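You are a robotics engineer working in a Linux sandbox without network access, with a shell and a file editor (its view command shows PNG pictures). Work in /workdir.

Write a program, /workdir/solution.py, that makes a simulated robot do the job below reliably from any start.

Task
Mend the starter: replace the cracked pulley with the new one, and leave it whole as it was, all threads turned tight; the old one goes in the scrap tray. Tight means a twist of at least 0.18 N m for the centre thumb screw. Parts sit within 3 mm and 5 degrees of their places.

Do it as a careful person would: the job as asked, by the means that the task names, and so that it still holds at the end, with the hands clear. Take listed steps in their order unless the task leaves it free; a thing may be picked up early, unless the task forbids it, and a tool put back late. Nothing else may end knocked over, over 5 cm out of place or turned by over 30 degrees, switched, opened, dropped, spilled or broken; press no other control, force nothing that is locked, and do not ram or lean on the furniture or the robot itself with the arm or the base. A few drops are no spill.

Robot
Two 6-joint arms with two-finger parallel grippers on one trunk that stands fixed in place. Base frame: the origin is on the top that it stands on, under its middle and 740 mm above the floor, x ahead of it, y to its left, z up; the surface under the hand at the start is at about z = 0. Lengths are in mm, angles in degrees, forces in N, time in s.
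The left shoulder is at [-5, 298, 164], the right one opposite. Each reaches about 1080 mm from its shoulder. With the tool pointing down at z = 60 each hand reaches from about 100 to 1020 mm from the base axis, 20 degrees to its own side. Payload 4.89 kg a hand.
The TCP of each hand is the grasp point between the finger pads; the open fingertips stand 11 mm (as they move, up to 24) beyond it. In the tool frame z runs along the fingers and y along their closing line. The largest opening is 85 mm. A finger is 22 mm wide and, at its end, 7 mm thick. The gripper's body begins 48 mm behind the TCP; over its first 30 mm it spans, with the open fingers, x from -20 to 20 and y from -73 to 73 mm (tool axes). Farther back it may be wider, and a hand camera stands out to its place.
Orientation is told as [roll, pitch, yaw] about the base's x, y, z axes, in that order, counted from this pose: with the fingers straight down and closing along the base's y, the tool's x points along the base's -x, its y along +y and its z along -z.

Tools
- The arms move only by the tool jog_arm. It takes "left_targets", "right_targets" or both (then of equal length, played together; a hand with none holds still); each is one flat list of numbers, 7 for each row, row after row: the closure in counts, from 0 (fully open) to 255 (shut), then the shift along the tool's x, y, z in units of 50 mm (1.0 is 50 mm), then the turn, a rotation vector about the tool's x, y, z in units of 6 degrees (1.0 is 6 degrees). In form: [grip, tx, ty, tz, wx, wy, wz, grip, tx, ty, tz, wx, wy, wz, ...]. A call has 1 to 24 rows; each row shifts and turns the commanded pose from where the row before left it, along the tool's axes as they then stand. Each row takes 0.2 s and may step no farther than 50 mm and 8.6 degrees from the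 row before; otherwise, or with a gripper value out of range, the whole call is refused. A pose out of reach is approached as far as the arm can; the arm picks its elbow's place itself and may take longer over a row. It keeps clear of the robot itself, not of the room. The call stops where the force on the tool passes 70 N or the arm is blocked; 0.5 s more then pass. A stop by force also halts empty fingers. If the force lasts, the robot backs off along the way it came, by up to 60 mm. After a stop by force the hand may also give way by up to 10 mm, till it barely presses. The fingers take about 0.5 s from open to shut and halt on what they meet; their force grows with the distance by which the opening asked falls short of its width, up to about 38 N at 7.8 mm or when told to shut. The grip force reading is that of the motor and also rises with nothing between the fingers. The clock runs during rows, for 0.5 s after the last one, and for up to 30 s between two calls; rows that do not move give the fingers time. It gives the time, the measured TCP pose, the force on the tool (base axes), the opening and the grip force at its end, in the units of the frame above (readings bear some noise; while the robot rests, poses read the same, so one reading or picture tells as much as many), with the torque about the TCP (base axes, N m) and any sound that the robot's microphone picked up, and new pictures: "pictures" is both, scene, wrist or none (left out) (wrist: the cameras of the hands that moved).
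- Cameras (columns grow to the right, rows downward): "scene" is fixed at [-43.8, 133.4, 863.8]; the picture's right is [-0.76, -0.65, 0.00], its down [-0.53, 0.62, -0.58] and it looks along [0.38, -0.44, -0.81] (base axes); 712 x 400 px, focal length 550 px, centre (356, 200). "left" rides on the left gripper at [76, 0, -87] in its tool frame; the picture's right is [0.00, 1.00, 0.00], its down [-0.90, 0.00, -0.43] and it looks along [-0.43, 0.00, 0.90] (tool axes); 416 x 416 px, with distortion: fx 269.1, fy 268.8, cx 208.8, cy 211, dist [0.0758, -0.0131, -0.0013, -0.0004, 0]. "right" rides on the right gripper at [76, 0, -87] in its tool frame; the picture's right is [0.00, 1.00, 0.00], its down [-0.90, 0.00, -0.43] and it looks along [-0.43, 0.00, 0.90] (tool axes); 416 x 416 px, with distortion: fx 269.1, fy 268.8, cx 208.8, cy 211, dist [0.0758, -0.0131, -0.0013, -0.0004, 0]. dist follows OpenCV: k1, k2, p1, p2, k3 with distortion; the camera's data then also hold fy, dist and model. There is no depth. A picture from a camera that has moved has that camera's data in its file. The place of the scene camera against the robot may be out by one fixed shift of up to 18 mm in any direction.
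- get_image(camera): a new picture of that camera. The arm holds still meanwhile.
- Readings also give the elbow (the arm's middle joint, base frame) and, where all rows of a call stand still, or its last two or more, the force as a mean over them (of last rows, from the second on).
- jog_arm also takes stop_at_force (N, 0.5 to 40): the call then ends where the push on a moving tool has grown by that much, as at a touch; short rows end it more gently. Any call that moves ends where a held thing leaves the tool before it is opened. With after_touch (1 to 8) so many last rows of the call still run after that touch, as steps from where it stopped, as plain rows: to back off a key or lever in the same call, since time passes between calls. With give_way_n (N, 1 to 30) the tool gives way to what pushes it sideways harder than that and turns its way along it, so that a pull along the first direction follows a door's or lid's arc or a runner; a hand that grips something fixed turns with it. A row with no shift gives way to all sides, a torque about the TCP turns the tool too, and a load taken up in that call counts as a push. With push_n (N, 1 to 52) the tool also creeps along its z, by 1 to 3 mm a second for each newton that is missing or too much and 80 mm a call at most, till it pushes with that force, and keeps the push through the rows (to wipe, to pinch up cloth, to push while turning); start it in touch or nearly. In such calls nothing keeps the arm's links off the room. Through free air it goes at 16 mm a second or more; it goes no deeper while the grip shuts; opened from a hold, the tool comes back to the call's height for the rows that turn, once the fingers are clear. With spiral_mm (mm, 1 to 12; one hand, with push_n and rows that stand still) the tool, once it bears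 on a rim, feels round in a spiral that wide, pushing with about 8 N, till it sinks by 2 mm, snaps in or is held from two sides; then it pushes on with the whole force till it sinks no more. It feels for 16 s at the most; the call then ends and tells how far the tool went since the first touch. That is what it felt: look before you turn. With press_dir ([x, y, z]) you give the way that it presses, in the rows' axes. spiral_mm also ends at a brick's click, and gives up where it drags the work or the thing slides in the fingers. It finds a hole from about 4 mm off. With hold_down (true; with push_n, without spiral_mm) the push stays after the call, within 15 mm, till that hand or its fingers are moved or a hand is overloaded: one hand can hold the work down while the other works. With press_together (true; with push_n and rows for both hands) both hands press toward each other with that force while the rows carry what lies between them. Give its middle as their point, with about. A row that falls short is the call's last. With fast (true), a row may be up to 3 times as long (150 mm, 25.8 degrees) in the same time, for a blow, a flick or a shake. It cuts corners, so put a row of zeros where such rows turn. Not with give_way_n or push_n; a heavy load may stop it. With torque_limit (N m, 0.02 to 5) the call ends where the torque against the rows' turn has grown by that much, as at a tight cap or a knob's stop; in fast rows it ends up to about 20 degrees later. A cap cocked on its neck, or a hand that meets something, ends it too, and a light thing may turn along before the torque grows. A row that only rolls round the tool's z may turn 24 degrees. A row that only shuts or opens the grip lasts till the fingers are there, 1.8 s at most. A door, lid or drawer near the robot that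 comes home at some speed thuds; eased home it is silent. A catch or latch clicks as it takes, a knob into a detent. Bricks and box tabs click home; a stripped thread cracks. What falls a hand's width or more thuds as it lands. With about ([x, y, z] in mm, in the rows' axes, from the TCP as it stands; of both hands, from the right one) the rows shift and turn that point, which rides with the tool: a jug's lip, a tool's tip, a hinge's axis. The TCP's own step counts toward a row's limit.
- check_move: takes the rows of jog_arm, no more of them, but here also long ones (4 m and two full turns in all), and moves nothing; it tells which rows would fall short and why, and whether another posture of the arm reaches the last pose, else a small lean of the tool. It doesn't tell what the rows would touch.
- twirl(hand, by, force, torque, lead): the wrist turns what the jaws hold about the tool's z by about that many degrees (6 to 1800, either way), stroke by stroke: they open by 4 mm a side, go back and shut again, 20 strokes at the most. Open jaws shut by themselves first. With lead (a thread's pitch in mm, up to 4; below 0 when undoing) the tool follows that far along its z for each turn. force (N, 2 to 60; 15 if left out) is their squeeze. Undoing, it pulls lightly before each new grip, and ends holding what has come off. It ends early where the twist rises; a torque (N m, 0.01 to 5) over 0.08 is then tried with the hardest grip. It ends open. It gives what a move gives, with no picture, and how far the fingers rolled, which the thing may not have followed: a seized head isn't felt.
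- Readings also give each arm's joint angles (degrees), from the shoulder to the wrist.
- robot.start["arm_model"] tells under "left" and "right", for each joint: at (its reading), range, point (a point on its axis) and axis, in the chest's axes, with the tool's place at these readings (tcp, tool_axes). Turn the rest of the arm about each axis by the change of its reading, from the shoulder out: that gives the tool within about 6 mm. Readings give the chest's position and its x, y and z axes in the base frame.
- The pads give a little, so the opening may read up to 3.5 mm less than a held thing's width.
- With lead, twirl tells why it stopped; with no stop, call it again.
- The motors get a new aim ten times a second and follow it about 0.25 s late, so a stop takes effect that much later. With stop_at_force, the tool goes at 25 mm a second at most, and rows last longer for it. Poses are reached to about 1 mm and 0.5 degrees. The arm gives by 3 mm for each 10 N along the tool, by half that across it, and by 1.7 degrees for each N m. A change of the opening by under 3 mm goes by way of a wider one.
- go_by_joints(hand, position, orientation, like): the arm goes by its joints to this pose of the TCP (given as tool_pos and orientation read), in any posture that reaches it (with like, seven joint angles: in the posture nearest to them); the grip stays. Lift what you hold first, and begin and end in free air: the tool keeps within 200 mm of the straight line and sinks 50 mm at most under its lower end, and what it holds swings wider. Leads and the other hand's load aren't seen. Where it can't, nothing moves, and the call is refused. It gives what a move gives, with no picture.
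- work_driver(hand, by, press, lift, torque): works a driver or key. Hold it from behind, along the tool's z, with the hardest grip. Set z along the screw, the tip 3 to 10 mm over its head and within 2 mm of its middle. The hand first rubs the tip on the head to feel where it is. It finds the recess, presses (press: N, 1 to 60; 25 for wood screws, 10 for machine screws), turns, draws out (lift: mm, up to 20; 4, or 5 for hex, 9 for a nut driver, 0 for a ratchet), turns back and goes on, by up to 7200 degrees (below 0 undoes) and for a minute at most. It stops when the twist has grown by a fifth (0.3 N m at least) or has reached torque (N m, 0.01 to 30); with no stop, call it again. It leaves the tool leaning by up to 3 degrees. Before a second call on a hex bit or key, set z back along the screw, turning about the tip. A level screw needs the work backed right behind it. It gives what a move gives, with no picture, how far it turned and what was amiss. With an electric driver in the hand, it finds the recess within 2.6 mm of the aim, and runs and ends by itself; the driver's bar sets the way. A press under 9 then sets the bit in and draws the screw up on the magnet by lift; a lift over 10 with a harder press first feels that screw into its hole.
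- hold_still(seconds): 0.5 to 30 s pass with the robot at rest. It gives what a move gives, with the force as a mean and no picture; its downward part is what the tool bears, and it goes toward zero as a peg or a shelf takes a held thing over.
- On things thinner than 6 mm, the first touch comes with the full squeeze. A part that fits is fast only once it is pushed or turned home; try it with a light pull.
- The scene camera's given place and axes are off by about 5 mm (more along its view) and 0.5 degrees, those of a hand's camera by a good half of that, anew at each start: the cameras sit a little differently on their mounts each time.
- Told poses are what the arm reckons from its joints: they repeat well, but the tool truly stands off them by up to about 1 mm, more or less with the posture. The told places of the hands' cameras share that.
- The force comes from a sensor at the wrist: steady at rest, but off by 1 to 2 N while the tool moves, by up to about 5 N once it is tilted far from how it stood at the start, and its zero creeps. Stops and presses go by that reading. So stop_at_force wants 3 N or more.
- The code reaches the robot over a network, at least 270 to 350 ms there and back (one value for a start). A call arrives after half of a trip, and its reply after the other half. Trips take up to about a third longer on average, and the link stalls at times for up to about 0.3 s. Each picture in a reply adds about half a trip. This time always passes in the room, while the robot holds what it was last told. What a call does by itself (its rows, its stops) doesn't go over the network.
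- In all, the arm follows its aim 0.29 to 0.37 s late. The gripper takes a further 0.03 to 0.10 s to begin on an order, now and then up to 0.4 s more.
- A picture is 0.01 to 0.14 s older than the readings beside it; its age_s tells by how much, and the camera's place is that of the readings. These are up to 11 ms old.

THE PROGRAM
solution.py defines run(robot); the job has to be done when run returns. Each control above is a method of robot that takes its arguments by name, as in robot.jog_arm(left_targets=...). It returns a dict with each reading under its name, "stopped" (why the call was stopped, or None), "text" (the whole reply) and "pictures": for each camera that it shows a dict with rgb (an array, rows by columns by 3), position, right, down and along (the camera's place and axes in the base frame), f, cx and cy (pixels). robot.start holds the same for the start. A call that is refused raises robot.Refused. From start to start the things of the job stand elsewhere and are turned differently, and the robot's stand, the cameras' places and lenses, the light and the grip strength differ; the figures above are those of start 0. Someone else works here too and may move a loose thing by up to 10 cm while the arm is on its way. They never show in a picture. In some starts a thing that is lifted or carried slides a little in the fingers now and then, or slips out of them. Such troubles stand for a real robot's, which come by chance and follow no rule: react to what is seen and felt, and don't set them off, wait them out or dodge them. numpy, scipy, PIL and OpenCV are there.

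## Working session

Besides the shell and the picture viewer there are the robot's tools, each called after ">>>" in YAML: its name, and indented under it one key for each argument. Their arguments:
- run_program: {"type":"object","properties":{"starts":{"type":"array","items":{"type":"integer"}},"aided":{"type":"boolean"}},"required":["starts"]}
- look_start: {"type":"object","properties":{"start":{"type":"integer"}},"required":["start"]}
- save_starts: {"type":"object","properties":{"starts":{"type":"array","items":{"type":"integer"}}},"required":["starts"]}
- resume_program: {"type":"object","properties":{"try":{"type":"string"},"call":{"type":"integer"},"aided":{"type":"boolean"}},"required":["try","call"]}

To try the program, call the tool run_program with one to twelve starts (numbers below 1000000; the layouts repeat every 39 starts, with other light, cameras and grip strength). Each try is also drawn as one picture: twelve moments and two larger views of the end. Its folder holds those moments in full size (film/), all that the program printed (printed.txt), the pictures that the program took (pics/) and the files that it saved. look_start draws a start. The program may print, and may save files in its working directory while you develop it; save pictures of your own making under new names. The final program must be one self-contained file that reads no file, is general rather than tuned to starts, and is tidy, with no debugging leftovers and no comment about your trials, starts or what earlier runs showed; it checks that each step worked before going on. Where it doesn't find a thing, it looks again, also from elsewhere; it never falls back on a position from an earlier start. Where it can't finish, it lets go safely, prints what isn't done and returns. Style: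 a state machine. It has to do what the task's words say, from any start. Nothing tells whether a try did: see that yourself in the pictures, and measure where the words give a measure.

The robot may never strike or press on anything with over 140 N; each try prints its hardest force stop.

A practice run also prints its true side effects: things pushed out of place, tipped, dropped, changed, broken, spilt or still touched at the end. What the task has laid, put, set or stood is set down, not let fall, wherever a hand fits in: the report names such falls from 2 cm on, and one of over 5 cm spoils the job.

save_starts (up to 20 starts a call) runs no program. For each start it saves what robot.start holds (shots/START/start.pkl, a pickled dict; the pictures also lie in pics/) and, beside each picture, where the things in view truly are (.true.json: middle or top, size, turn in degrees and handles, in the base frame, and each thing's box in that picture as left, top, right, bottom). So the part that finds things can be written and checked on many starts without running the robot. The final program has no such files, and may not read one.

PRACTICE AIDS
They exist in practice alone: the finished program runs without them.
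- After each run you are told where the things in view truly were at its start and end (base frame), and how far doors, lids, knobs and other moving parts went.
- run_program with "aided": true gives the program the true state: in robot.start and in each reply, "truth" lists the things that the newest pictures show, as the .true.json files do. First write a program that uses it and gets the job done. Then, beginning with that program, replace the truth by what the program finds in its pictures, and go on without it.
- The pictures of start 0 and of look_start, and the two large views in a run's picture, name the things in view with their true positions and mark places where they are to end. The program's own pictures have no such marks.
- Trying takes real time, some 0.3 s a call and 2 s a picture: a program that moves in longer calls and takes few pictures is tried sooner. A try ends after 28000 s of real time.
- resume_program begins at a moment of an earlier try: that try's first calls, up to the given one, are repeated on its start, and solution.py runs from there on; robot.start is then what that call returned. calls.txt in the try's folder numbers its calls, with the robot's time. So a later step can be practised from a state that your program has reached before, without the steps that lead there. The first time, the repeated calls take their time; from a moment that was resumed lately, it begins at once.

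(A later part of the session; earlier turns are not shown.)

```bash
cd /workdir && cat src/e_room.py src/f_skills.py
```

```text
# ---------------------------------------------------------------- the workplace

class Thing:
    """A part and where it is: in the base frame, or against the thing or hand that bears it."""

    def __init__(self, part, offset=None, base=None):
        self.part, self.offset, self.base = part, offset, base

    @property
    def frame(self):
        return self.offset if self.base is None else self.base.frame @ self.offset

    @property
    def position(self):
        return self.frame[:3, 3]

    @property
    def in_hand(self):
        return isinstance(self.base, Arm) or isinstance(self.base, Thing) and self.base.in_hand

    def put(self, frame, base=None):
        self.offset, self.base = frame if base is None else np.linalg.inv(base.frame) @ frame, base


@dataclass
class Seat:
    """Where a thing is to go."""
    base: Thing         # None for the bare bench
    offset: np.ndarray
    period: float       # the turn after which it fits again; 0 if any way round will do
    entry: float = 0.0  # how far above its seat it may first touch

    @property
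    def frame(self):
        return self.offset if self.base is None else self.base.frame @ self.offset

    def turns(self):
        return np.arange(0, 360, self.period or 15)


class Room:
    """A map of where the bench is bare and of how high anything unknown may stand on it."""
    CELL, TALL = 5.0, 285.0

    def __init__(self):
        self.grid = level_grid((250, -250), 600, self.CELL)
        self.bare = np.zeros(self.grid.shape[:2], bool)
        self.height = np.full(self.grid.shape[:2], self.TALL, np.float32)

    def cell(self, points):
        index = np.round((np.asarray(points)[..., :2] - self.grid[0, 0]) / self.CELL).astype(int).clip(0, len(self.grid) - 1)
        return index[..., 0], index[..., 1]

    def within(self, centre, radius):
        return np.linalg.norm(self.grid - centre[:2], axis=2) < radius

    def add(self, view, things):
        """A line of sight that ends on the bench, the mat or a known thing runs through free air."""
        self.bare |= view.plan('bench', self.grid, 0)[0] > 0.5
        blocked = ((view.hue('bench') < 0.3) & (view.hue('black') < 0.3)).astype(np.uint8)
        for thing in things:
            rim = np.array([(thing.part.radius + 8) * heading(a) + [0, 0, z] for a in range(0, 360, 20) for z in (0, thing.part.height)])
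            cv2.fillConvexPoly(blocked, cv2.convexHull(view.project(rim + thing.position).astype(np.int32)), 0)
        for operation, size in ((cv2.MORPH_OPEN, 4), (cv2.MORPH_CLOSE, 21), (cv2.MORPH_OPEN, 21)):
            blocked = cv2.morphologyEx(blocked, operation, cv2.getStructuringElement(cv2.MORPH_ELLIPSE, (size, size)))
        for z in np.arange(0, self.TALL, 25):
            points = np.dstack([self.grid, np.full(self.height.shape, z)])
            free = view.sees(points) & (view.sample(view.project(points), blocked) == 0)
            self.height[free] = np.minimum(self.height[free], z)

    def heights(self, things=()):
        """The height map with known things on it, all grown by a margin."""
        heights = self.height.copy()
        for thing in things:
            near = self.within(thing.position, thing.part.radius)
            heights[near] = np.maximum(heights[near], thing.position[2] + thing.part.height)
        return cv2.dilate(heights, cv2.getStructuringElement(cv2.MORPH_ELLIPSE, (5, 5)))

    def lowest(self, heights, arm, stances):
        """For each stance, the least TCP height at which the hand and its load clear the map."""
        finger, tip = arm.width / 2 + 8, -fingertip_depth(arm.width)
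        outline = [(x, s * y, z) for s in (1, -1) for x, y, z in
                   ((11, finger, tip), (-11, finger, tip), (20, 73, 35), (-20, 73, 35), (-100, 22, 62), (55, 25, 125))]
        if arm.load is not None:
            outline += [arm.load.offset[:3, 3] + r * arm.load.part.radius * heading(a) for a in range(0, 360, 45) for r in (0.4, 1)]
        points = np.array([carried_by(frame_of(st * [1, 1, 0, 1, 1, 1]), outline) for st in stances])
        return (heights[self.cell(points)] - points[..., 2]).max(axis=1)


# ---------------------------------------------------------------- finding, picking and placing

HIGH = 330.0        # a TCP height that clears everything on the bench
LOOKOUTS = [((280, 60), -90), ((280, -120), -90), ((280, -300), -90), ((470, -260), -90),
            ((200, -150), -150), ((420, -420), -90), ((450, -50), 0), ((250, 100), -170), ((400, -600), -90), ((300, -650), -170)]


class Handling:
    """What both arms can do with the things on the bench."""

    def __init__(self, robot):
        self.left, self.right = Arm(robot, 'left'), Arm(robot, 'right')
        self.room = Room()
        self.things = []

    def other(self, arm):
        return self.right if arm is self.left else self.left

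    def standing(self):
        return [thing for thing in self.things if thing.offset is not None and not thing.in_hand
                and (thing.base is None or thing.base.frame is not None)]

    # ---- getting about

    def detours(self, arm, start, goal):
        """Ways from one stance to another, as the stances between them."""
        ways = []
        arc_start, arc_end = arm.bearing(start), arm.bearing(goal)
        if min(gap(start + t * (goal - start), arm.base) for t in np.linspace(0, 1, 9)) < 330 and abs(arc_end - arc_start) > 15:
            shares = np.linspace(0, 1, math.ceil(abs(arc_end - arc_start) / 20) + 1)
            for radii in ((gap(start, arm.base), gap(goal, arm.base)), (265, 265), (300, 300)):
                ways.append([stance(arm.base + np.interp(t, (0, 1), radii) * heading(arc_start + t * (arc_end - arc_start)),
                                    start[5] + t * (goal[5] - start[5])) for t in shares])
        middle = (start[:3] + goal[:3]) / 2
        middle += 90 * heading(self.other(arm).bearing(middle))
        return [[], [stance(start[:3], goal[5])], [stance(goal[:3], start[5])],
                [stance(middle, start[5]), stance(middle, goal[5])], *ways]

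    def route(self, arm, goal, then=()):
        """The lowest clear path to a stance from which the stances `then` are in reach too, or None."""
        start, heights = arm.aim, self.room.heights(self.standing())
        depth = fingertip_depth(arm.width) if arm.load is None else -arm.load.offset[2, 3]
        options = []
        for between in self.detours(arm, start, goal):
            way = np.array([start, *between, goal])
            run = np.cumsum([0, *(np.linalg.norm(np.diff(way[:, :2], axis=0), axis=1) + np.abs(np.diff(way[:, 5])) + 1e-3)])
            marks = np.union1d(run, np.arange(0, run[-1], 15))
            passed = np.column_stack([np.interp(marks, run, column) for column in way.T])
            clear = maximum_filter1d(np.maximum(self.room.lowest(heights, arm, passed), 38 + depth) + 10, 3)
            clear[[0, -1]] = np.maximum(clear[[0, -1]], (start[2], goal[2]))
            for floor in (clear, np.maximum(clear, HIGH)):
                corners = taut_line(marks, floor)
                passed[:, 2] = np.interp(marks, marks[corners], floor[corners])
                options.append((run[-1] + 4 * floor.max(), [*passed[np.union1d(corners, np.searchsorted(marks, run))], goal]))
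        for _, path in sorted(options, key=lambda option: option[0])[:9]:
            reached = arm.reaches([*path, *then])
            if reached == len(path) + len(then):
                return path
            if reached >= len(path) or reached == len(path) - 1 and path[-2][2] > goal[2]:
                break
        return None

    def travel(self, arm, goal):
        path = self.route(arm, goal)
        if path is None or not arm.move(*path):
            raise Trouble(f'the {arm.side} arm does not get to {np.round(goal[:3])}')

    def can_work_at(self, arm, st):
        """Whether a stance is in reach from above, with some room for corrections."""
        nearer = st + [*(-3 * heading(self.other(arm).bearing(st)))[:2], -3, 0, 0, 0]
        return self.route(arm, raised(st, 45), [st, turned(nearer, 3), turned(nearer, -3)]) is not None

    def awkwardness(self, arm, st, heights):
        """A cost for working at a stance: the hand near something tall, or its camera toward the other arm."""
        other = self.other(arm)
        crowding = max(0.0, 1 - (gap(st, other.base) - 130) / 130)
        return (0.03 * min(100.0, max(0.0, self.room.lowest(heights, arm, [st])[0] - st[2] - 30))
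                + 3 * crowding * (1 + math.cos(math.radians(st[5] - other.bearing(st)))))

    # ---- looking

    def recognise(self, arm, view, thing):
        """Correct a thing's pose from a picture.  Returns whether the picture shows it."""
        part, freedom = thing.part, ON_A_SURFACE if arm.calibrated else AT_ANY_HEIGHT
        if thing.base is not None:
            if not self.recognise(arm, view, thing.base):
                return False
            if not part.period:
                return True
            fits = [match(view, part, thing.frame, 2, 8, freedom) if part is PAWL else
                    refine([view], part, thing.frame, (0.5, 0.5, 0.2, 0, 0, 1.5))]
        else:
            fits = [match(view, part, thing.frame, 8, 12, freedom)]
            if fits[0].quality < 0.72:
                fits = [fit for fit in discover(view, part, thing.position, 170, thing.position[2], freedom)
                        if fit.quality > 0.75 and fit.cover > 0.3] + fits
        if fits[0].quality < 0.6 or fits[0].cover < 0.15:
            return False
        self.accept(thing, fits[0], thing.position[2])
        return True

    @staticmethod
    def accept(thing, fit, z):
        """Take over a fit, keeping the known height and, of the turns that look alike, the one nearest to the last."""
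        yaw = yaw_of(fit.frame)
        if thing.offset is not None:
            yaw = yaw_of(thing.frame) + (wrapped(yaw - yaw_of(thing.frame), thing.part.period) if thing.part.period else 0)
        thing.put(pose([*fit.frame[:2, 3], z], yaw), thing.base)

    def look_down_on(self, arm, point, height, back):
        """Yield pictures of a point from above, each from another side."""
        for yaw in (0, -70, 70, 140, -140):
            for st in arm.ways(pose(np.array([point[0], point[1], height]) + back * heading(arm.at[5] + yaw), arm.at[5] + yaw))[:1]:
                path = self.route(arm, st)
                if path is not None and arm.move(*path):
                    yield arm.look()

    def look_about(self, arm, lookouts=LOOKOUTS):
        """Yield pictures of the bench from high up."""
        for point, yaw in lookouts:
            for st in arm.ways(pose([*point, HIGH], yaw))[:1]:
                path = self.route(arm, st)
                if path is not None and arm.move(*path):
                    yield arm.look()

    def sighting(self, views, part, z):
        """The best fit of a part anywhere in these pictures, or None."""
        fits = [fit for view in views for fit in discover(view, part, (250, -250), 520, z, AT_ANY_HEIGHT)
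                if fit.quality > 0.75 and fit.cover > 0.25]
        return max(fits, default=None, key=lambda fit: sum(other.quality ** 4 * other.cover for other in fits
                                                           if gap(other.frame[:3, 3], fit.frame[:3, 3]) < 15))

    def find(self, arm, thing):
        """Look for a thing that is not where it was thought to be: first round about there, then everywhere."""
        while isinstance(thing.base, Thing):
            thing = thing.base
        for height, back in ((150, 60), (270, 40)):
            for view in islice(self.look_down_on(arm, thing.position, height, back), 2):
                if self.recognise(arm, view, thing):
                    return
        for view in self.look_about(arm):
            fit = self.sighting([view], thing.part, thing.position[2])
            if fit is not None:
                self.accept(thing, fit, thing.position[2])
                return
        raise Trouble(f'the {thing.part.name} is not to be seen')

    def calibrate(self, arm, thing):
        """Find how the camera truly sits on the hand, from pictures of one thing with the wrist turned all ways."""
        arm.open_to(FULL_OPENING, later=True)
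        views, frames, places = [], [], [(0, 105), (55, 135), (25, 200)]
        wrists = sorted((-130, -65, 0, 65, 130), reverse=arm.wrist_at(arm.at) > 0)
        for index, wrist in enumerate(wrists):
            yaw = arm.wrist_sense * (wrist - arm.wrist_at(stance(thing.position, 0)))
            for back, z in places[index % 2:] + places[:index % 2]:
                path = self.route(arm, stance([*(thing.position + back * heading(yaw))[:2], z], yaw))
                if path is not None and arm.move(*path):
                    view = arm.look()
                    if not self.recognise(arm, view, thing):
                        self.find(arm, thing)
                        raise Trouble(f'the {thing.part.name} was not where it had been')
                    views.append(view)
                    frames.append(refine([view], thing.part, thing.frame, AT_ANY_HEIGHT, reaches=(8, 5, 3, 2)).frame)
                    break
        fit = refine(views, thing.part, thing.frame, (30, 30, 0.01, 0, 0, 30), mount_freedom=(2, 2, 4, 0.2, 0.2, 0.2), seeds=frames) if views else None
        if len(views) < 3 or fit.quality < 0.7:
            raise Trouble(f'the pictures of the {thing.part.name} do not agree')
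        arm.mount, arm.calibrated = fit.mount, True
        self.accept(thing, fit, thing.position[2])

    def check_load(self, arm, view):
        """Measure how the held thing sits in the fingers."""
        thing = arm.load
        axes = nudged(arm.frame, [0, 0, 5 - fingertip_depth(arm.width), 0, 0, 0])
        fits = [(refine([view], thing.part, pose((0, 0, -slid)) @ thing.frame, (0.5, 0.4, 1.5, 0, 0.5, 2), axes, reaches=(3, 2, 2)), slid)
                for slid in range(0, 14, 2)]
        fit, _ = max(fits, key=lambda pair: pair[0].quality - 0.015 * pair[1])
        if fit.quality > 0.4:
            thing.put(fit.frame, arm)
        return fit.quality

    # ---- picking and placing

    def hand_at(self, thing, turn):
        return nudged(thing.frame, [*thing.part.grip.point, 0, 0, turn])

    def placings(self, arm, seat, in_hand, from_yaw, heights):
        """(cost, turn on the seat, stance) for each way to set a thing on a seat, the cheapest first."""
        options = []
        for turn in seat.turns():
            for st in arm.ways(nudged(seat.frame, [0, 0, 0, 0, 0, turn]) @ np.linalg.inv(in_hand)):
                options.append((abs(st[5] - from_yaw) / 100 + self.awkwardness(arm, st, heights), turn, st))
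        return sorted(options, key=lambda option: option[0])

    def choose_grip(self, arm, thing, seat):
        """The hand's turn against a thing and its stance, such that the thing can be set on its seat as well."""
        heights, options = self.room.heights(), []
        for turn in thing.part.grip.turns:
            hand = self.hand_at(thing, turn)
            for st in arm.ways(hand):
                tied = seat is not None and seat.period
                ends = self.placings(arm, seat, np.linalg.inv(hand) @ thing.frame, st[5], heights) if tied else []
                cost = abs(st[5] - arm.at[5]) / 100 + self.awkwardness(arm, st, heights) + (ends[0][0] if ends else 20 * bool(tied))
                options.append((cost, turn, st, ends))
        usable = []
        for _, turn, st, ends in sorted(options, key=lambda option: option[0]):
            if self.can_work_at(arm, st):
                if not ends or any(self.can_work_at(arm, end) for _, _, end in ends):
                    return turn, st
                usable.append((turn, st))
        if not usable:
            raise Trouble(f'the {thing.part.name} is out of reach')
        return usable[0]

    def hover_over(self, arm, thing, seat=None):
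        """Bring the open hand over a thing and see it there.  Returns the stance in which to grip it."""
        arm.open_to(thing.part.grip.opening, later=True)
        for _ in range(4):
            turn, planned = self.choose_grip(arm, thing, seat)
            self.travel(arm, raised(planned, 45))
            if not self.recognise(arm, arm.look(), thing):
                self.find(arm, thing)
                continue
            st = stance_of(self.hand_at(thing, turn), planned[5])
            if gap(st, planned) < 8 and abs(st[5] - planned[5]) < 8:
                return st
        raise Trouble(f'the {thing.part.name} does not stay where it was seen')

    def descend(self, arm, st):
        """Lower the open hand round a thing."""
        arm.move(raised(st, 30))
        if not arm.move(st, step=5, stop_at_force=7):
            arm.move(raised(arm.aim, 45))
            raise Trouble('the fingers met something on their way down')

    def take_hold(self, arm, thing):
        """Note a thing as held, centred between the fingers."""
        grip = thing.part.grip
        offset = np.linalg.inv(arm.frame) @ thing.frame
        offset[1, 3] -= carried_by(offset, [*grip.point[:2], 0])[1]
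        thing.offset, thing.base, arm.load = offset, arm, thing

    def pick(self, arm, thing, seat):
        grip = thing.part.grip
        self.descend(arm, self.hover_over(arm, thing, seat))
        arm.open_to(grip.squeeze, later=True)
        arm.rest()
        if abs(arm.width - grip.width) > 2.5:
            arm.open_to(grip.opening, later=True)
            arm.move(raised(arm.aim, 45))
            raise Trouble(f'the fingers did not close on the {thing.part.name}')
        self.take_hold(arm, thing)
        if not arm.move(raised(arm.aim, 12), step=4, stop_at_force=10):
            self.let_go(arm, thing.frame)
            raise Trouble(f'the {thing.part.name} does not come free')

    def lower(self, arm, st, seat):
        """Feel the held thing down to a stance.  Returns whether it has got there."""
        if not arm.move(np.array([*st[:2], arm.aim[2], *st[3:]]), raised(st, seat.entry + 4), step=5, stop_at_force=7):
            return False
        free = arm.force[2]
        for depth in (2, 4.5, 7):
            if not arm.move(raised(st, -depth), step=1.3, stop_at_force=4) or arm.force[2] - free > 1.5:
                break
        for radius in (0, 0.8, 1.5) if seat.entry else ():
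            if arm.at[2] - st[2] < 2:
                break
            here = np.array([*st[:2], arm.aim[2], *st[3:]])
            twist = 2 * radius if seat.period else 0
            circle = [here + [*(radius * heading(a))[:2], 0, 0, 0, twist * math.sin(math.radians(2 * a))] for a in range(0, 450, 45)]
            arm.play(sum(arm.rows([here, *circle, here], 3, 4), []) + [arm.row()] * 6, here, push_n=5)
            arm.aim[2] = arm.at[2] - 5 * GIVE
        return abs(arm.at[2] - st[2]) < (2 if seat.entry else 6)

    def let_go(self, arm, frame, base=None):
        thing, arm.load = arm.load, None
        thing.put(frame, base)
        arm.move(np.array([*arm.aim[:2], max(arm.aim[2], arm.at[2] - 0.5), *arm.aim[3:]]), later=True)
        arm.open_to(thing.part.grip.opening, later=True)
        arm.move(raised(arm.aim, 45))

    def place(self, arm, seat):
        thing = arm.load
        for _ in range(6):
            options = self.placings(arm, seat, thing.offset, arm.at[5], self.room.heights())
            turn, planned = next(((turn, st) for _, turn, st in options if self.can_work_at(arm, st)), (None, None))
            if planned is None:
                raise Trouble(f'the place for the {thing.part.name} is out of reach')
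            hover = max(seat.entry + 12, 48 - seat.frame[2, 3])
            self.travel(arm, raised(planned, hover))
            view = arm.look()
            self.check_load(arm, view)
            if seat.base is not None and not self.recognise(arm, view, seat.base):
                self.find(arm, seat.base)
                continue
            frame = nudged(seat.frame, [0, 0, 0, 0, 0, turn])
            st = stance_of(frame @ np.linalg.inv(thing.offset), planned[5])
            if gap(st, planned) > 8 or abs(st[5] - planned[5]) > 8:
                continue
            if self.lower(arm, st, seat):
                self.let_go(arm, frame, seat.base)
                return
            arm.move(raised(st, hover), step=10)
        raise Trouble(f'the {thing.part.name} does not go into its place')

    def bench_seat(self, thing, near, arms):
        """A bare spot of the bench near a point, clear of everything, where all these arms can work."""
        bare = self.room.bare.copy()
        for other in self.standing():
            bare &= ~self.room.within(other.position, other.part.radius + 5)
        room, from_tall = (cv2.distanceTransform(mask.astype(np.uint8), cv2.DIST_L2, 5) * Room.CELL for mask in (bare, self.room.height < 120))
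        cost = np.linalg.norm(self.room.grid - near[:2], axis=2) + 2 * (150 - from_tall).clip(0) + 3 * (thing.part.radius + 35 - room).clip(0)
        for arm in (self.left, self.right):
            cost += 3 * ((310 if arm in arms else 240) - np.linalg.norm(self.room.grid - arm.base[:2], axis=2)).clip(0)
        cost += 3 * (200 - np.linalg.norm(self.room.grid, axis=2)).clip(0)
        cost[room < thing.part.radius + 15] = np.inf
        for _ in range(8):
            spot = self.room.grid[np.unravel_index(cost.argmin(), cost.shape)]
            if np.isfinite(cost.min()) and self.can_work_at(arms[0], stance([*spot, thing.part.grip.point[2]], arms[0].bearing(spot))):
                return Seat(None, pose([*spot, 0]), 0)
            cost[self.room.within(spot, 50)] = np.inf
        raise Trouble(f'there is no room on the bench for the {thing.part.name}')

    def transfer(self, arm, thing, seat):
        """Take a thing to its seat and see that it is there."""
        if arm.load is not thing:
            self.pick(arm, thing, seat)
        self.place(arm, seat)
```

```bash
cd /workdir && cat src/g_job.py src/z_dev.py; cat s.py u.py
```

```text
# ---------------------------------------------------------------- the job

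class Repair(Handling):
    """The job as a state machine.  Each state returns the next one, and may be entered again after trouble."""
    TRIES = 4
    PUSH = 7.0              # on the screw while turning it, so that the loose housing stays put
    TIGHT, TIGHT_AIM = 0.20, 0.26

    def __init__(self, robot):
        super().__init__(robot)
        self.housing, self.new, self.stand, self.tray = Thing(HOUSING), Thing(NEW_PULLEY), Thing(STAND), Thing(TRAY)
        self.old = Thing(OLD_PULLEY, pose((0, 0, PULLEY_SEAT)), self.housing)
        self.plate = Thing(PLATE, pose((0, 0, PLATE_SEAT)), self.housing)
        self.screw = Thing(SCREW, pose((0, 0, SCREW_HOME)), self.housing)
        self.pawls = [Thing(PAWL, pin, self.old) for pin in PINS]
        self.things = [self.housing, self.new, self.stand, self.tray]
        self.wound = 0.0    # how far the screw has been turned in the present direction

    def run(self):
        state, troubles = self.clear_the_right_arm, 0
        while state is not None:
            try:
                state, troubles = state(), 0
            except Trouble as trouble:
                troubles += 1
                print(f'{state.__name__}: {trouble}')
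                if troubles == self.TRIES:
                    print('not done')
                    return

    def clear_the_right_arm(self):
        self.travel(self.right, stance([*(self.right.base + 520 * heading(-150))[:2], HIGH],
                                       self.right.at[5] - 150 - self.right.bearing(self.right.at)))
        return self.survey

    def survey(self):
        wanted = {self.housing: MAT_TOP, self.new: 0, self.stand: 0, self.tray: 0}
        views = []
        for view in self.look_about(self.left):
            views.append(view)
            if len(views) >= 4:
                for thing, z in wanted.items():
                    if thing.offset is None and (fit := self.sighting(views, thing.part, z)):
                        self.accept(thing, fit, z)
                if all(thing.offset is not None for thing in wanted):
                    break
        else:
            raise Trouble('not found: ' + ', '.join(thing.part.name for thing in wanted if thing.offset is None))
        self.things = [*wanted, self.old, self.plate, self.screw, *self.pawls]
        for view in views:
            self.room.add(view, self.things)
        return self.calibrate_left

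    def calibrate_left(self):
        self.calibrate(self.left, self.housing)
        return self.undo_screw

    def straddle_screw(self):
        """Bring the open fingers round the screw's head.  Returns that stance and the yaws between which it can turn."""
        arm = self.left
        st = self.hover_over(arm, self.screw)
        st[2] = self.housing.position[2] + THREAD_START + SCREW.grip.point[2]
        self.descend(arm, st)
        limits = []
        for sense in (-1, 1):
            sweep = [s for s in (turned(st, sense * a) for a in range(12, 290, 12)) if abs(arm.wrist_at(s)) < WRIST_RANGE]
            limits.append(st[5] + sense * max(0, 12 * arm.reaches(sweep) - 4))
        if limits[1] - limits[0] < 50:
            raise Trouble('there is no room to turn the screw')
        return st, limits[0], limits[1]

    def grip_screw(self, st, yaw, squeeze):
        """Let go of the screw's head, turn the wrist to a yaw and grip the head anew."""
        arm = self.left
        if arm.opening < SCREW.grip.width:
            arm.move(raised(arm.aim, GIVE * self.PUSH), later=True)
            arm.open_to(SCREW.grip.opening, later=True)
        arm.roll(yaw - arm.aim[5], later=True)
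        arm.move(stance(st[:3], yaw), later=True)
        arm.open_to(squeeze)
        if abs(arm.width - SCREW.grip.width) > 2.5:
            arm.open_to(SCREW.grip.opening, later=True)
            arm.move(raised(arm.aim, 45))
            raise Trouble('the fingers did not close on the screw')

    def turn_screw(self, angle, **options):
        """Turn the gripped screw (above 0 undoes), pushing on it.  Returns whether the turn ran to its end."""
        yaw = self.left.at[5]
        whole = self.left.roll(angle, before=2, push_n=self.PUSH, **options)
        turn = self.left.at[5] - yaw
        self.wound += abs(turn)
        self.screw.offset[2, 3] = np.clip(self.screw.offset[2, 3] + THREAD_PITCH * turn / 360, SCREW_HOME, THREAD_START)
        return whole

    def undo_screw(self):
        arm = self.left
        st, first, last = self.straddle_screw()
        enough = FULL_TRAVEL + 300
        for _ in range(3):
            while self.wound < enough:
                self.grip_screw(st, first, 0 if self.wound == 0 else SCREW.grip.squeeze)
                if self.wound == 0:
                    self.turn_screw(40, row_angle=8)
                self.turn_screw(min(last - arm.aim[5], enough - self.wound + 10))
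            arm.move(raised(arm.aim, GIVE * self.PUSH), later=True)
            arm.rest()
            self.take_hold(arm, self.screw)
            self.screw.offset[:2, 3] = 0
            arm.move(raised(arm.aim, 3), step=1.5, later=True)
            arm.rest()
            weight = -arm.force[2]
            if weight < 1.6:
                arm.move(raised(arm.aim, 12), step=4)
                return self.stow_screw
            arm.move(raised(arm.aim, -3), step=1.5)
            arm.load, self.screw.base, self.screw.offset = None, self.housing, pose((0, 0, THREAD_START))
            enough += 360
        raise Trouble('the screw does not come out of its thread')

    def stow_screw(self):
        self.transfer(self.left, self.screw, Seat(self.stand, pose((0, 0, 8)), 0, 12))
        self.screw.put(self.screw.frame)
        self.recognise(self.left, self.left.look(), self.screw)
        return self.remove_plate

    def remove_plate(self):
        self.transfer(self.left, self.plate, self.bench_seat(self.plate, self.housing.position, [self.left]))
        self.recognise(self.left, self.left.look(), self.plate)
        return self.read_pulley

    def read_pulley(self):
        """The lugs look alike every third of a turn; the old pulley's slot tells which way the shaft's wings lie."""
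        for view in self.look_down_on(self.left, self.housing.position, 120, 55):
            if self.recognise(self.left, view, self.housing):
                scores = {}
                for turn in (0, 120, 240):
                    pulley = nudged(self.housing.frame, [0, 0, PULLEY_SEAT, 0, 0, turn])
                    scores[turn] = min(match(view, PAWL, pulley @ pin, 2, 10).quality for pin in PINS)
                turn = max(scores, key=scores.get)
                if scores[turn] > 0.6:
                    self.housing.put(nudged(self.housing.frame, [0, 0, 0, 0, 0, turn]))
                    return self.remove_pulley
        raise Trouble('the pawls on the old pulley are not to be seen')

    def remove_pulley(self):
        self.transfer(self.left, self.old, self.bench_seat(self.old, self.housing.position, [self.left, self.right]))
        self.recognise(self.left, self.left.look(), self.old)
        return self.fit_pulley

    def fit_pulley(self):
        self.transfer(self.left, self.new, Seat(self.housing, pose((0, 0, PULLEY_SEAT)), 180, 33))
        self.recognise(self.left, self.left.look(), self.new)
        return self.fit_pawls

    def fit_pawls(self):
        for pawl, pin in zip(self.pawls, PINS):
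            if pawl.base is not self.new:
                self.transfer(self.left, pawl, Seat(self.new, nudged(pin, [0, 0, 0, 0, 0, 2]), 360, 10))
                self.recognise(self.left, self.left.look(), pawl)
                return self.fit_pawls
        return self.fit_plate

    def fit_plate(self):
        self.transfer(self.left, self.plate, Seat(self.housing, pose((0, 0, PLATE_SEAT)), 0, 5))
        return self.start_screw

    def start_screw(self):
        self.transfer(self.left, self.screw, Seat(self.housing, pose((0, 0, THREAD_START)), 0, 6))
        self.wound = 0.0
        return self.tighten_screw

    def run_screw_in(self, st, first, last):
        """Turn the screw in, briskly at first, until it begins to bear."""
        arm = self.left
        while self.wound < FULL_TRAVEL + 1200:
            self.grip_screw(st, first, SCREW.grip.squeeze)
            brisk = min(first - last, FULL_TRAVEL - 330 - self.wound)
            if brisk > 10 and not self.turn_screw(-brisk, torque_limit=0.12):
                return
            if arm.aim[5] > last + 10 and not self.turn_screw(last - arm.aim[5], row_angle=7, torque_limit=0.09):
                return
        raise Trouble('the screw does not get tight')

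    def pull_screw_tight(self, st, first, last):
        """Turn the screw on by small steps with the hardest grip.  Returns the twists that it took."""
        arm = self.left
        self.grip_screw(st, first, 0)
        twists = [0.0]
        while arm.aim[5] > last + 5 and twists[-1] < self.TIGHT_AIM and sum(twist > 0.15 for twist in twists) < 6:
            self.turn_screw(-5, after=4)
            twists.append(arm.twist)
            if len(twists) > 6 and max(twists) < 0.07:
                break
        return twists

    def tighten_screw(self):
        arm = self.left
        st, last, first = self.straddle_screw()
        twist = 0.0
        while twist < 0.07:
            self.run_screw_in(st, first, last)
            twist = max(self.pull_screw_tight(st, first, last))
        arm.move(raised(arm.aim, GIVE * self.PUSH), later=True)
        arm.open_to(SCREW.grip.opening, later=True)
        arm.move(raised(arm.aim, 60))
        if twist < self.TIGHT:
            raise Trouble(f'the screw took a twist of only {twist:.2f} N m')
        return self.clear_the_left_arm

    def clear_the_left_arm(self):
        self.recognise(self.left, self.left.look(), self.housing)
        self.travel(self.left, stance([*(self.left.base + 450 * heading(-20))[:2], HIGH], -20))
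        return self.calibrate_right

    def calibrate_right(self):
        self.calibrate(self.right, self.old)
        return self.scrap_pulley

    def scrap_pulley(self):
        self.transfer(self.right, self.old, Seat(self.tray, pose((0, 0, 4)), 0))
        self.recognise(self.right, self.right.look(), self.old)
        self.right.move(raised(self.right.aim, 120))
        return None


def run(robot):
    Repair(robot).run()


# ================= development wrapper (not part of the final program) =================
import pickle, time, traceback
np.set_printoptions(suppress=True, linewidth=200, precision=1)
_L = open('log.txt', 'w')
_S = dict(t=0, n=0, truth=None, job=None)
def _log(*a):
    print('%6.1f' % _S['t'], *a, file=_L, flush=True)
class _Robot:
    def __init__(s, r): s.r = r; s.start = r.start; s.Refused = r.Refused
    def check_move(s, **k):
        x = s.r.check_move(**k); _S['checks'] = _S.get('checks', 0) + 1
        if 'short' in x['text']: _log('      chk', x['text'][:130])
        return x
    def jog_arm(s, **k):
        x = s.r.jog_arm(**k); _S['t'] = x['t']; h = 'left' if 'left_targets' in k else 'right'
        o = {a: b for a, b in k.items() if not a.endswith('targets') and a != 'pictures'}
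        extra = ' | '.join(t for t in x['text'].split('\n') if not t.startswith(('left_', 'right_', 'chest', 't:', 'left joints', 'right joints')))
        _log('    jog', h[0], len(k[h + '_targets']) // 7, o or '', x[h + '_tool_pos'], x[h + '_orientation'], 'F', x[h + '_contact_force'], 'Mz', x[h + '_moment'][2], 'w', x[h + '_width'], x[h + '_gripper_force'], extra[:200])
        return x
    def get_image(s, **k):
        x = s.r.get_image(**k); _S['pic'] = x['pictures'][k['camera']]; _S['truth'] = x.get('truth'); return x
_NAMES = {'housing': 'recoil starter housing', 'pawl': 'starter pawl', 'thumb screw': 'centre thumb screw'}
_MID = {'housing': (0, -10, 0), 'pawl': (7, -1.45, 0)}
def _versus(thing):
    T = [t for t in _S['truth'] or [] if t['name'] == _NAMES.get(thing.part.name, thing.part.name)]
    if not T: return ''
    c = carried_by(thing.frame, _MID.get(thing.part.name, (0, 0, 0))); t = min(T, key=lambda t: gap(t['centre'], c))
    if thing.part is HOUSING: c = carried_by(pose(thing.position, t['yaw']), (0, -10, 0))
    return 'ERR %s z%.1f yaw %.1f tilt %s' % (c[:2] - t['centre'][:2], thing.position[2] - t['foot_top_z'][0], wrapped(yaw_of(thing.frame) - t['yaw'], thing.part.period) if thing.part.period else 0, t['tilt'])
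def _wrap(cls, name, after):
    f = getattr(cls, name)
    def g(*a, **k):
        r = f(*a, **k); after(r, *a, **k); return r
    g.__name__ = name; setattr(cls, name, g)
def _looked(view, arm):
    _S['n'] += 1; job = _S['job']
    pickle.dump(dict(pic=_S['pic'], truth=_S['truth'], bench=arm.bench, mount=arm.mount, hand=view.hand, width=view.width, held=None if arm.load is None else (arm.load.part.name, arm.load.frame),
                     things=[(t.part.name, t.frame) for t in job.things if t.offset is not None]), open('v%03d.pkl' % _S['n'], 'wb'))
    _log('  look', _S['n'], arm.side, arm.at)
_wrap(Arm, 'look', _looked)
_refine = refine
def refine(*a, **k):
    r = _refine(*a, **k); _S['fit'] = r; _S.setdefault('fits', []).append('%.2f/%.2f' % (r.quality, r.cover)); return r
def _fits():
    f = _S.pop('fits', []); return ' '.join(f[-5:])
_wrap(Handling, 'recognise', lambda r, s, arm, view, th: _log('  rec', th.part.name, r, _fits(), th.position, '%.1f' % yaw_of(th.frame), _versus(th)))
_wrap(Handling, 'check_load', lambda r, s, arm, view: _log('  load', arm.load.part.name, _fits() and '%.2f' % r, arm.load.offset[:3, 3], 'yaw %.1f tilt %.1f' % (yaw_of(arm.load.offset), tilt_of(arm.load.offset)), _versus(arm.load)))
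_wrap(Handling, 'take_hold', lambda r, s, arm, th: _log('  hold', th.part.name, th.offset[:3, 3], 'yaw %.1f' % yaw_of(th.offset)))
_wrap(Handling, 'calibrate', lambda r, s, arm, th: _log('  cal', np.round(arm.mount, 2).tolist(), _fits(), _versus(th)))
_wrap(Handling, 'lower', lambda r, s, arm, st, seat: _log('  lower', r, 'over %.1f' % (arm.at[2] - st[2]), 'miss', (arm.at - st)))
_wrap(Handling, 'bench_seat', lambda r, s, th, *a: _log('  spot', th.part.name, r.offset[:3, 3]))
_wrap(Repair, 'pull_screw_tight', lambda r, s, *a: _log('  twists', r, 'wound %.0f' % s.wound))
_wrap(Repair, 'straddle_screw', lambda r, s: _log('  straddle', r))
for _n in [n for n, f in vars(Repair).items() if callable(f) and f.__code__.co_argcount == 1 and n not in ('run', 'straddle_screw') and not n.startswith('_')]:
    def _mk(f, n):
        def g(s):
            _log('STATE', n); t0 = time.process_time()
            try: return f(s)
            except Trouble as e:
                _log('TROUBLE', n, e); raise
            finally:
                _log('  end', n, 'cpu %.1f' % (time.process_time() - t0))
                if n == 'survey': pickle.dump((s.room.bare, s.room.height), open('room.pkl', 'wb'))
        g.__name__ = n; return g
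    setattr(Repair, _n, _mk(getattr(Repair, _n), _n))
_init = Repair.__init__
def _init2(s, robot): _init(s, robot); _S['job'] = s
Repair.__init__ = _init2
_run = run
def run(robot):
    try: _run(_Robot(robot))
    except Exception:
        _log(traceback.format_exc()); print(traceback.format_exc()[-600:])
import sys,re,glob
import numpy as np
run=sys.argv[1]
for d in sorted(glob.glob(f'runs/{run}_start*'),key=lambda d:int(d.split('start')[-1])):
    if len(sys.argv)>2 and d.split('start')[-1] not in sys.argv[2:]: continue
    out=[];state='';hold=None;last={};nchk=0;t=0
    for l in open(d+'/log.txt'):
        w=l.split()
        try: t=float(w[0])
        except Exception: out.append('EXC '+l.strip()[:150]); continue
        k=w[1]
        if k=='STATE': state=w[2]
        elif k=='chk': nchk+=1
        elif k=='TROUBLE': out.append('%.0f T:%s'%(t,' '.join(w[2:])))
        elif k=='hold': hold=np.array(re.search(r'\[(.*?)\]',l)[1].split(),float)
        elif k=='load':
            o=np.array(re.search(r'\[(.*?)\]',l)[1].split(),float); q=float(re.search(r' (\d\.\d\d) ',l)[1])
            if hold is not None and np.abs(o-hold).max()>1.3 or q<0.7: out.append('%.0f slide %s q%.2f %s %s'%(t,w[2],q,np.round(o-hold,1),l[l.find('tilt'):].strip()))
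            hold=o
        elif k=='rec':
            name=re.search(r'rec (.*?) (True|False)',l)
            if name[2]=='False': out.append('%.0f %s norec %s'%(t,state,name[1]))
            else:
                p=np.array(re.search(r'\[(.*?)\]',l)[1].split(),float); e=re.search(r'ERR \[(.*?)\] z(\S+) yaw (\S+)',l)
                if e and state[:3]!='cal':
                    er=np.array(e[1].split(),float)
                    if np.abs(er).max()>1.5 or abs(float(e[2]))>1.5 or abs(float(e[3]))>3: out.append('%.0f %s err %s %s'%(t,state,name[1],l[l.find('ERR'):].strip()))
                if name[1] in last and np.linalg.norm(p-last[name[1]])>12 and name[1] in('housing','screw stand','scrap tray'): out.append('%.0f MOVED %s %s'%(t,name[1],p-last[name[1]]))
                last[name[1]]=p
        elif k=='lower' and w[2]=='False': out.append('%.0f %s lower %s'%(t,state,' '.join(w[3:5])))
        elif k=='twists': out.append('%.0f %s'%(t,' '.join(w[2:])))
        elif k=='jog':
            if 'heard' in l: out.append('%.0f %s'%(t,l[l.find('heard'):].strip()[:60]))
            if 'push_n\': 5' in l: out.append('%.0f %s wiggle'%(t,state))
            if 'out of reach' in l or 'blocked' in l or '70 N' in l: out.append('%.0f %s %s'%(t,state,l.strip()[-110:]))
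        elif k=='NOTE': out.append('%.0f %s'%(t,' '.join(w[2:])))
    print('==',d.split('_')[-1],'t=%.0f'%t,'chk',nchk,'last',state)
    prev=None
    for o in out[:int(30)]:
        if o.split(' ',1)[1]!=prev: print('   ',o[:170])
        prev=o.split(' ',1)[1]
"""offline helpers for vNNN.pkl"""
import pickle,time,sys,glob
for f in ('a_head','b_models','c_vision'): exec(open(f'/workdir/src/{f}.py').read())
np.set_printoptions(suppress=True,linewidth=200,precision=2)
PARTS={p.name:p for p in list(globals().values()) if isinstance(p,Part)}
def V(run,n):
    d=pickle.load(open(f'/workdir/runs/{run}/v{n:03d}.pkl','rb'))
    held=None if d['held'] is None else (PARTS[d['held'][0]],d['held'][1])
    v=View(d['pic'],d['bench'],d['mount'],d['hand'],d['width'],held); v.rgb=d['pic']['rgb']; v.truth=d['truth'] or []; v.things=[(PARTS[a],b) for a,b in d['things']]; v.tag=f'{run} {n}'
    return v
def draw(v,items,k=3,crop=None,gamma=1.0):
    rgb=(255*(v.rgb/255.)**gamma).astype(np.uint8)
    im=cv2.resize(rgb[:,:,::-1],None,fx=k,fy=k,interpolation=cv2.INTER_CUBIC)
    for part,fr in items:
        rows=v.showing(part,fr)
        if not len(rows): continue
        px,ac,st=v.edges_near(rows,fr,2); uv=v.project(carried_by(fr,rows[:,:3])); ok=(st>EDGE_STRENGTH)&(np.linalg.norm(px-uv,axis=1)<0.9)
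        for p,o in zip(uv,ok): cv2.circle(im,tuple(np.round(((p+.5)*k-.5)*16).astype(int)),18,(0,255,0) if o else (255,0,255),-1,cv2.LINE_AA,4)
    if crop is not None:
        c,h=crop
        if len(c)==3: c=v.project(np.array(c,float))
        im=cv2.copyMakeBorder(im,600,600,600,600,cv2.BORDER_CONSTANT); x,y=int(np.clip(c[0],0,416)*k)+600,int(np.clip(c[1],0,416)*k)+600; h=int(h*k); im=im[y-h:y+h,x-h:x+h].copy()
    cv2.putText(im,v.tag,(3,12),0,0.4,(0,255,255),1)
    return im
def sheet(ims,cols,out='/workdir/v/a.png'):
    h=max(i.shape[0] for i in ims); w=max(i.shape[1] for i in ims)
    ims=[cv2.copyMakeBorder(i,0,h-i.shape[0],0,w-i.shape[1],cv2.BORDER_CONSTANT) for i in ims]
    while len(ims)%cols: ims.append(ims[0]*0)
    cv2.imwrite(out,np.vstack([np.hstack(ims[i:i+cols]) for i in range(0,len(ims),cols)]))
```

```bash
cd /workdir && ls runs/019_start4 | head -20; ls runs/019_start4/film; python s.py 019 | head -120
```

```text
calls.txt
film
film.png
log.txt
pics
printed.txt
room.pkl
solution.py
v001.pkl
v002.pkl
v003.pkl
v004.pkl
v005.pkl
v006.pkl
v007.pkl
v008.pkl
v009.pkl
v010.pkl
v011.pkl
v012.pkl
00_0s.png
01_32s.png
02_59s.png
03_100s.png
04_140s.png
05_176s.png
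06_220s.png
07_273s.png
08_338s.png
09_421s.png
10_519s.png
11_636s.png
== start0 t=490 chk 540 last calibrate_right
    177 slide friction q0.55 [0.9 0.3 0.1] tilt 0.2 ERR [-0. -0.] z-0.5 yaw 0.0 tilt 0
    324 slide thumb q0.55 [-0.3  0.3  2.5] tilt 0.3 ERR [2.5 0.4] z2.7 yaw 0.0 tilt 1
    330 start_screw wiggle
    339 start_screw lower over 2.6
    343 slide thumb q0.44 [ 0.2  0.1 -0.4] tilt 0.4 ERR [2.4 0.7] z1.8 yaw 0.0 tilt 0
    350 start_screw wiggle
    483 [0.0, 0.04, 0.06, 0.1, 0.13, 0.13, 0.13, 0.14, 0.16, 0.19, 0.14, 0.19, 0.21, 0.23, 0.18] wound 2241
    490 T:calibrate_right the pictures of the cracked pulley do not agree
== start1 t=0 chk 36 last clear_the_right_arm
    0 T:clear_the_right_arm the right arm does not get to [-390. -680. 330.]
== start2 t=319 chk 87 last fit_pawls
    319 T:fit_pawls the place for the pawl is out of reach
== start3 t=322 chk 93 last fit_pawls
    190 stow_screw wiggle
    211 slide friction q0.68 [ 0.6 -0.1 -6.1] tilt 0.0 ERR [ 0.3 -0.3] z-0.2 yaw 0.0 tilt 0
    322 T:fit_pawls the place for the pawl is out of reach
== start4 t=459 chk 540 last calibrate_right
    171 slide friction q0.64 [ 0.3 -0.3 -0.7] tilt 0.7 ERR [-0.5 -0.3] z-0.5 yaw 0.0 tilt 0
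    452 [0.0, 0.06, 0.08, 0.08, 0.11, 0.15, 0.19, 0.2, 0.26] wound 2202
    459 T:calibrate_right the pictures of the cracked pulley do not agree
== start5 t=441 chk 540 last calibrate_right
    170 slide friction q0.59 [ 0.5 -0.1  0. ] tilt 0.2 ERR [-0.2 -0.5] z0.3 yaw 0.0 tilt 0
    314 start_screw wiggle
    434 [0.0, 0.05, 0.09, 0.11, 0.13, 0.16, 0.18, 0.21, 0.25, 0.25, 0.26] wound 2214
    441 T:calibrate_right the pictures of the cracked pulley do not agree
== start6 t=481 chk 6 last remove_plate
    159 slide thumb q0.69 [ 0.2  0.  -0.6] tilt 0.1 ERR [0.1 0.4] z-0.7 yaw 0.0 tilt 0
    184 T:remove_plate the friction plate slipped out of the fingers
    187 remove_plate norec friction plate
    290 T:remove_plate the friction plate does not stay where it was seen
    294 remove_plate norec friction plate
== start7 t=462 chk 540 last calibrate_right
    165 stow_screw wiggle
    167 stow_screw err thumb screw ERR [1.6 0.3] z-0.0 yaw 0.0 tilt 0
    183 slide friction q0.78 [1.5 0.  0.5] tilt 0.3 ERR [ 0.3 -0.2] z0.1 yaw 0.0 tilt 1
    209 slide cracked q0.90 [ 1.4 -0.1  0.5] tilt 0.2 ERR [ 0.4 -0.1] z0.4 yaw 0.4 tilt 0
    285 slide pawl q0.94 [ 0.5 -0.2  1.5] tilt 0.3 ERR [1.6 0.6] z1.4 yaw -1.8 tilt 0
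    318 start_screw err thumb screw ERR [1.8 0. ] z-0.0 yaw 0.0 tilt 0
    330 slide thumb q0.55 [1.  0.  1.4] tilt 0.2 ERR [1.6 0.5] z1.2 yaw 0.0 tilt 1
    455 [0.0, 0.05, 0.06, 0.07, 0.11, 0.17, 0.17, 0.2, 0.27] wound 2205
    462 T:calibrate_right the pictures of the cracked pulley do not agree
== start8 t=465 chk 540 last calibrate_right
    158 stow_screw wiggle
    177 slide friction q0.64 [ 0.4 -0.3  0. ] tilt 0.3 ERR [-0.5  0.5] z-0.5 yaw 0.0 tilt 1
    330 slide thumb q0.62 [-0.2 -0.2  1.1] tilt 0.3 ERR [1.3 0.6] z1.0 yaw 0.0 tilt 1
    458 [0.0, 0.05, 0.06, 0.09, 0.1, 0.15, 0.19, 0.21, 0.24, 0.24, 0.29] wound 2212
    465 T:calibrate_right the pictures of the cracked pulley do not agree
== start9 t=160 chk 96 last survey
    43 T:survey not found: scrap tray
== start10 t=130 chk 748 last undo_screw
    43 T:survey not found: scrap tray
    130 T:undo_screw the thumb screw is out of reach
== start11 t=452 chk 540 last calibrate_right
    174 slide friction q0.69 [0.7 0.4 0. ] tilt 0.5 ERR [-0.4 -0.7] z0.8 yaw 0.0 tilt 0
    445 [0.0, 0.04, 0.06, 0.08, 0.11, 0.13, 0.16, 0.21, 0.24, 0.24, 0.17, 0.21] wound 2220
    452 T:calibrate_right the pictures of the cracked pulley do not agree
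```

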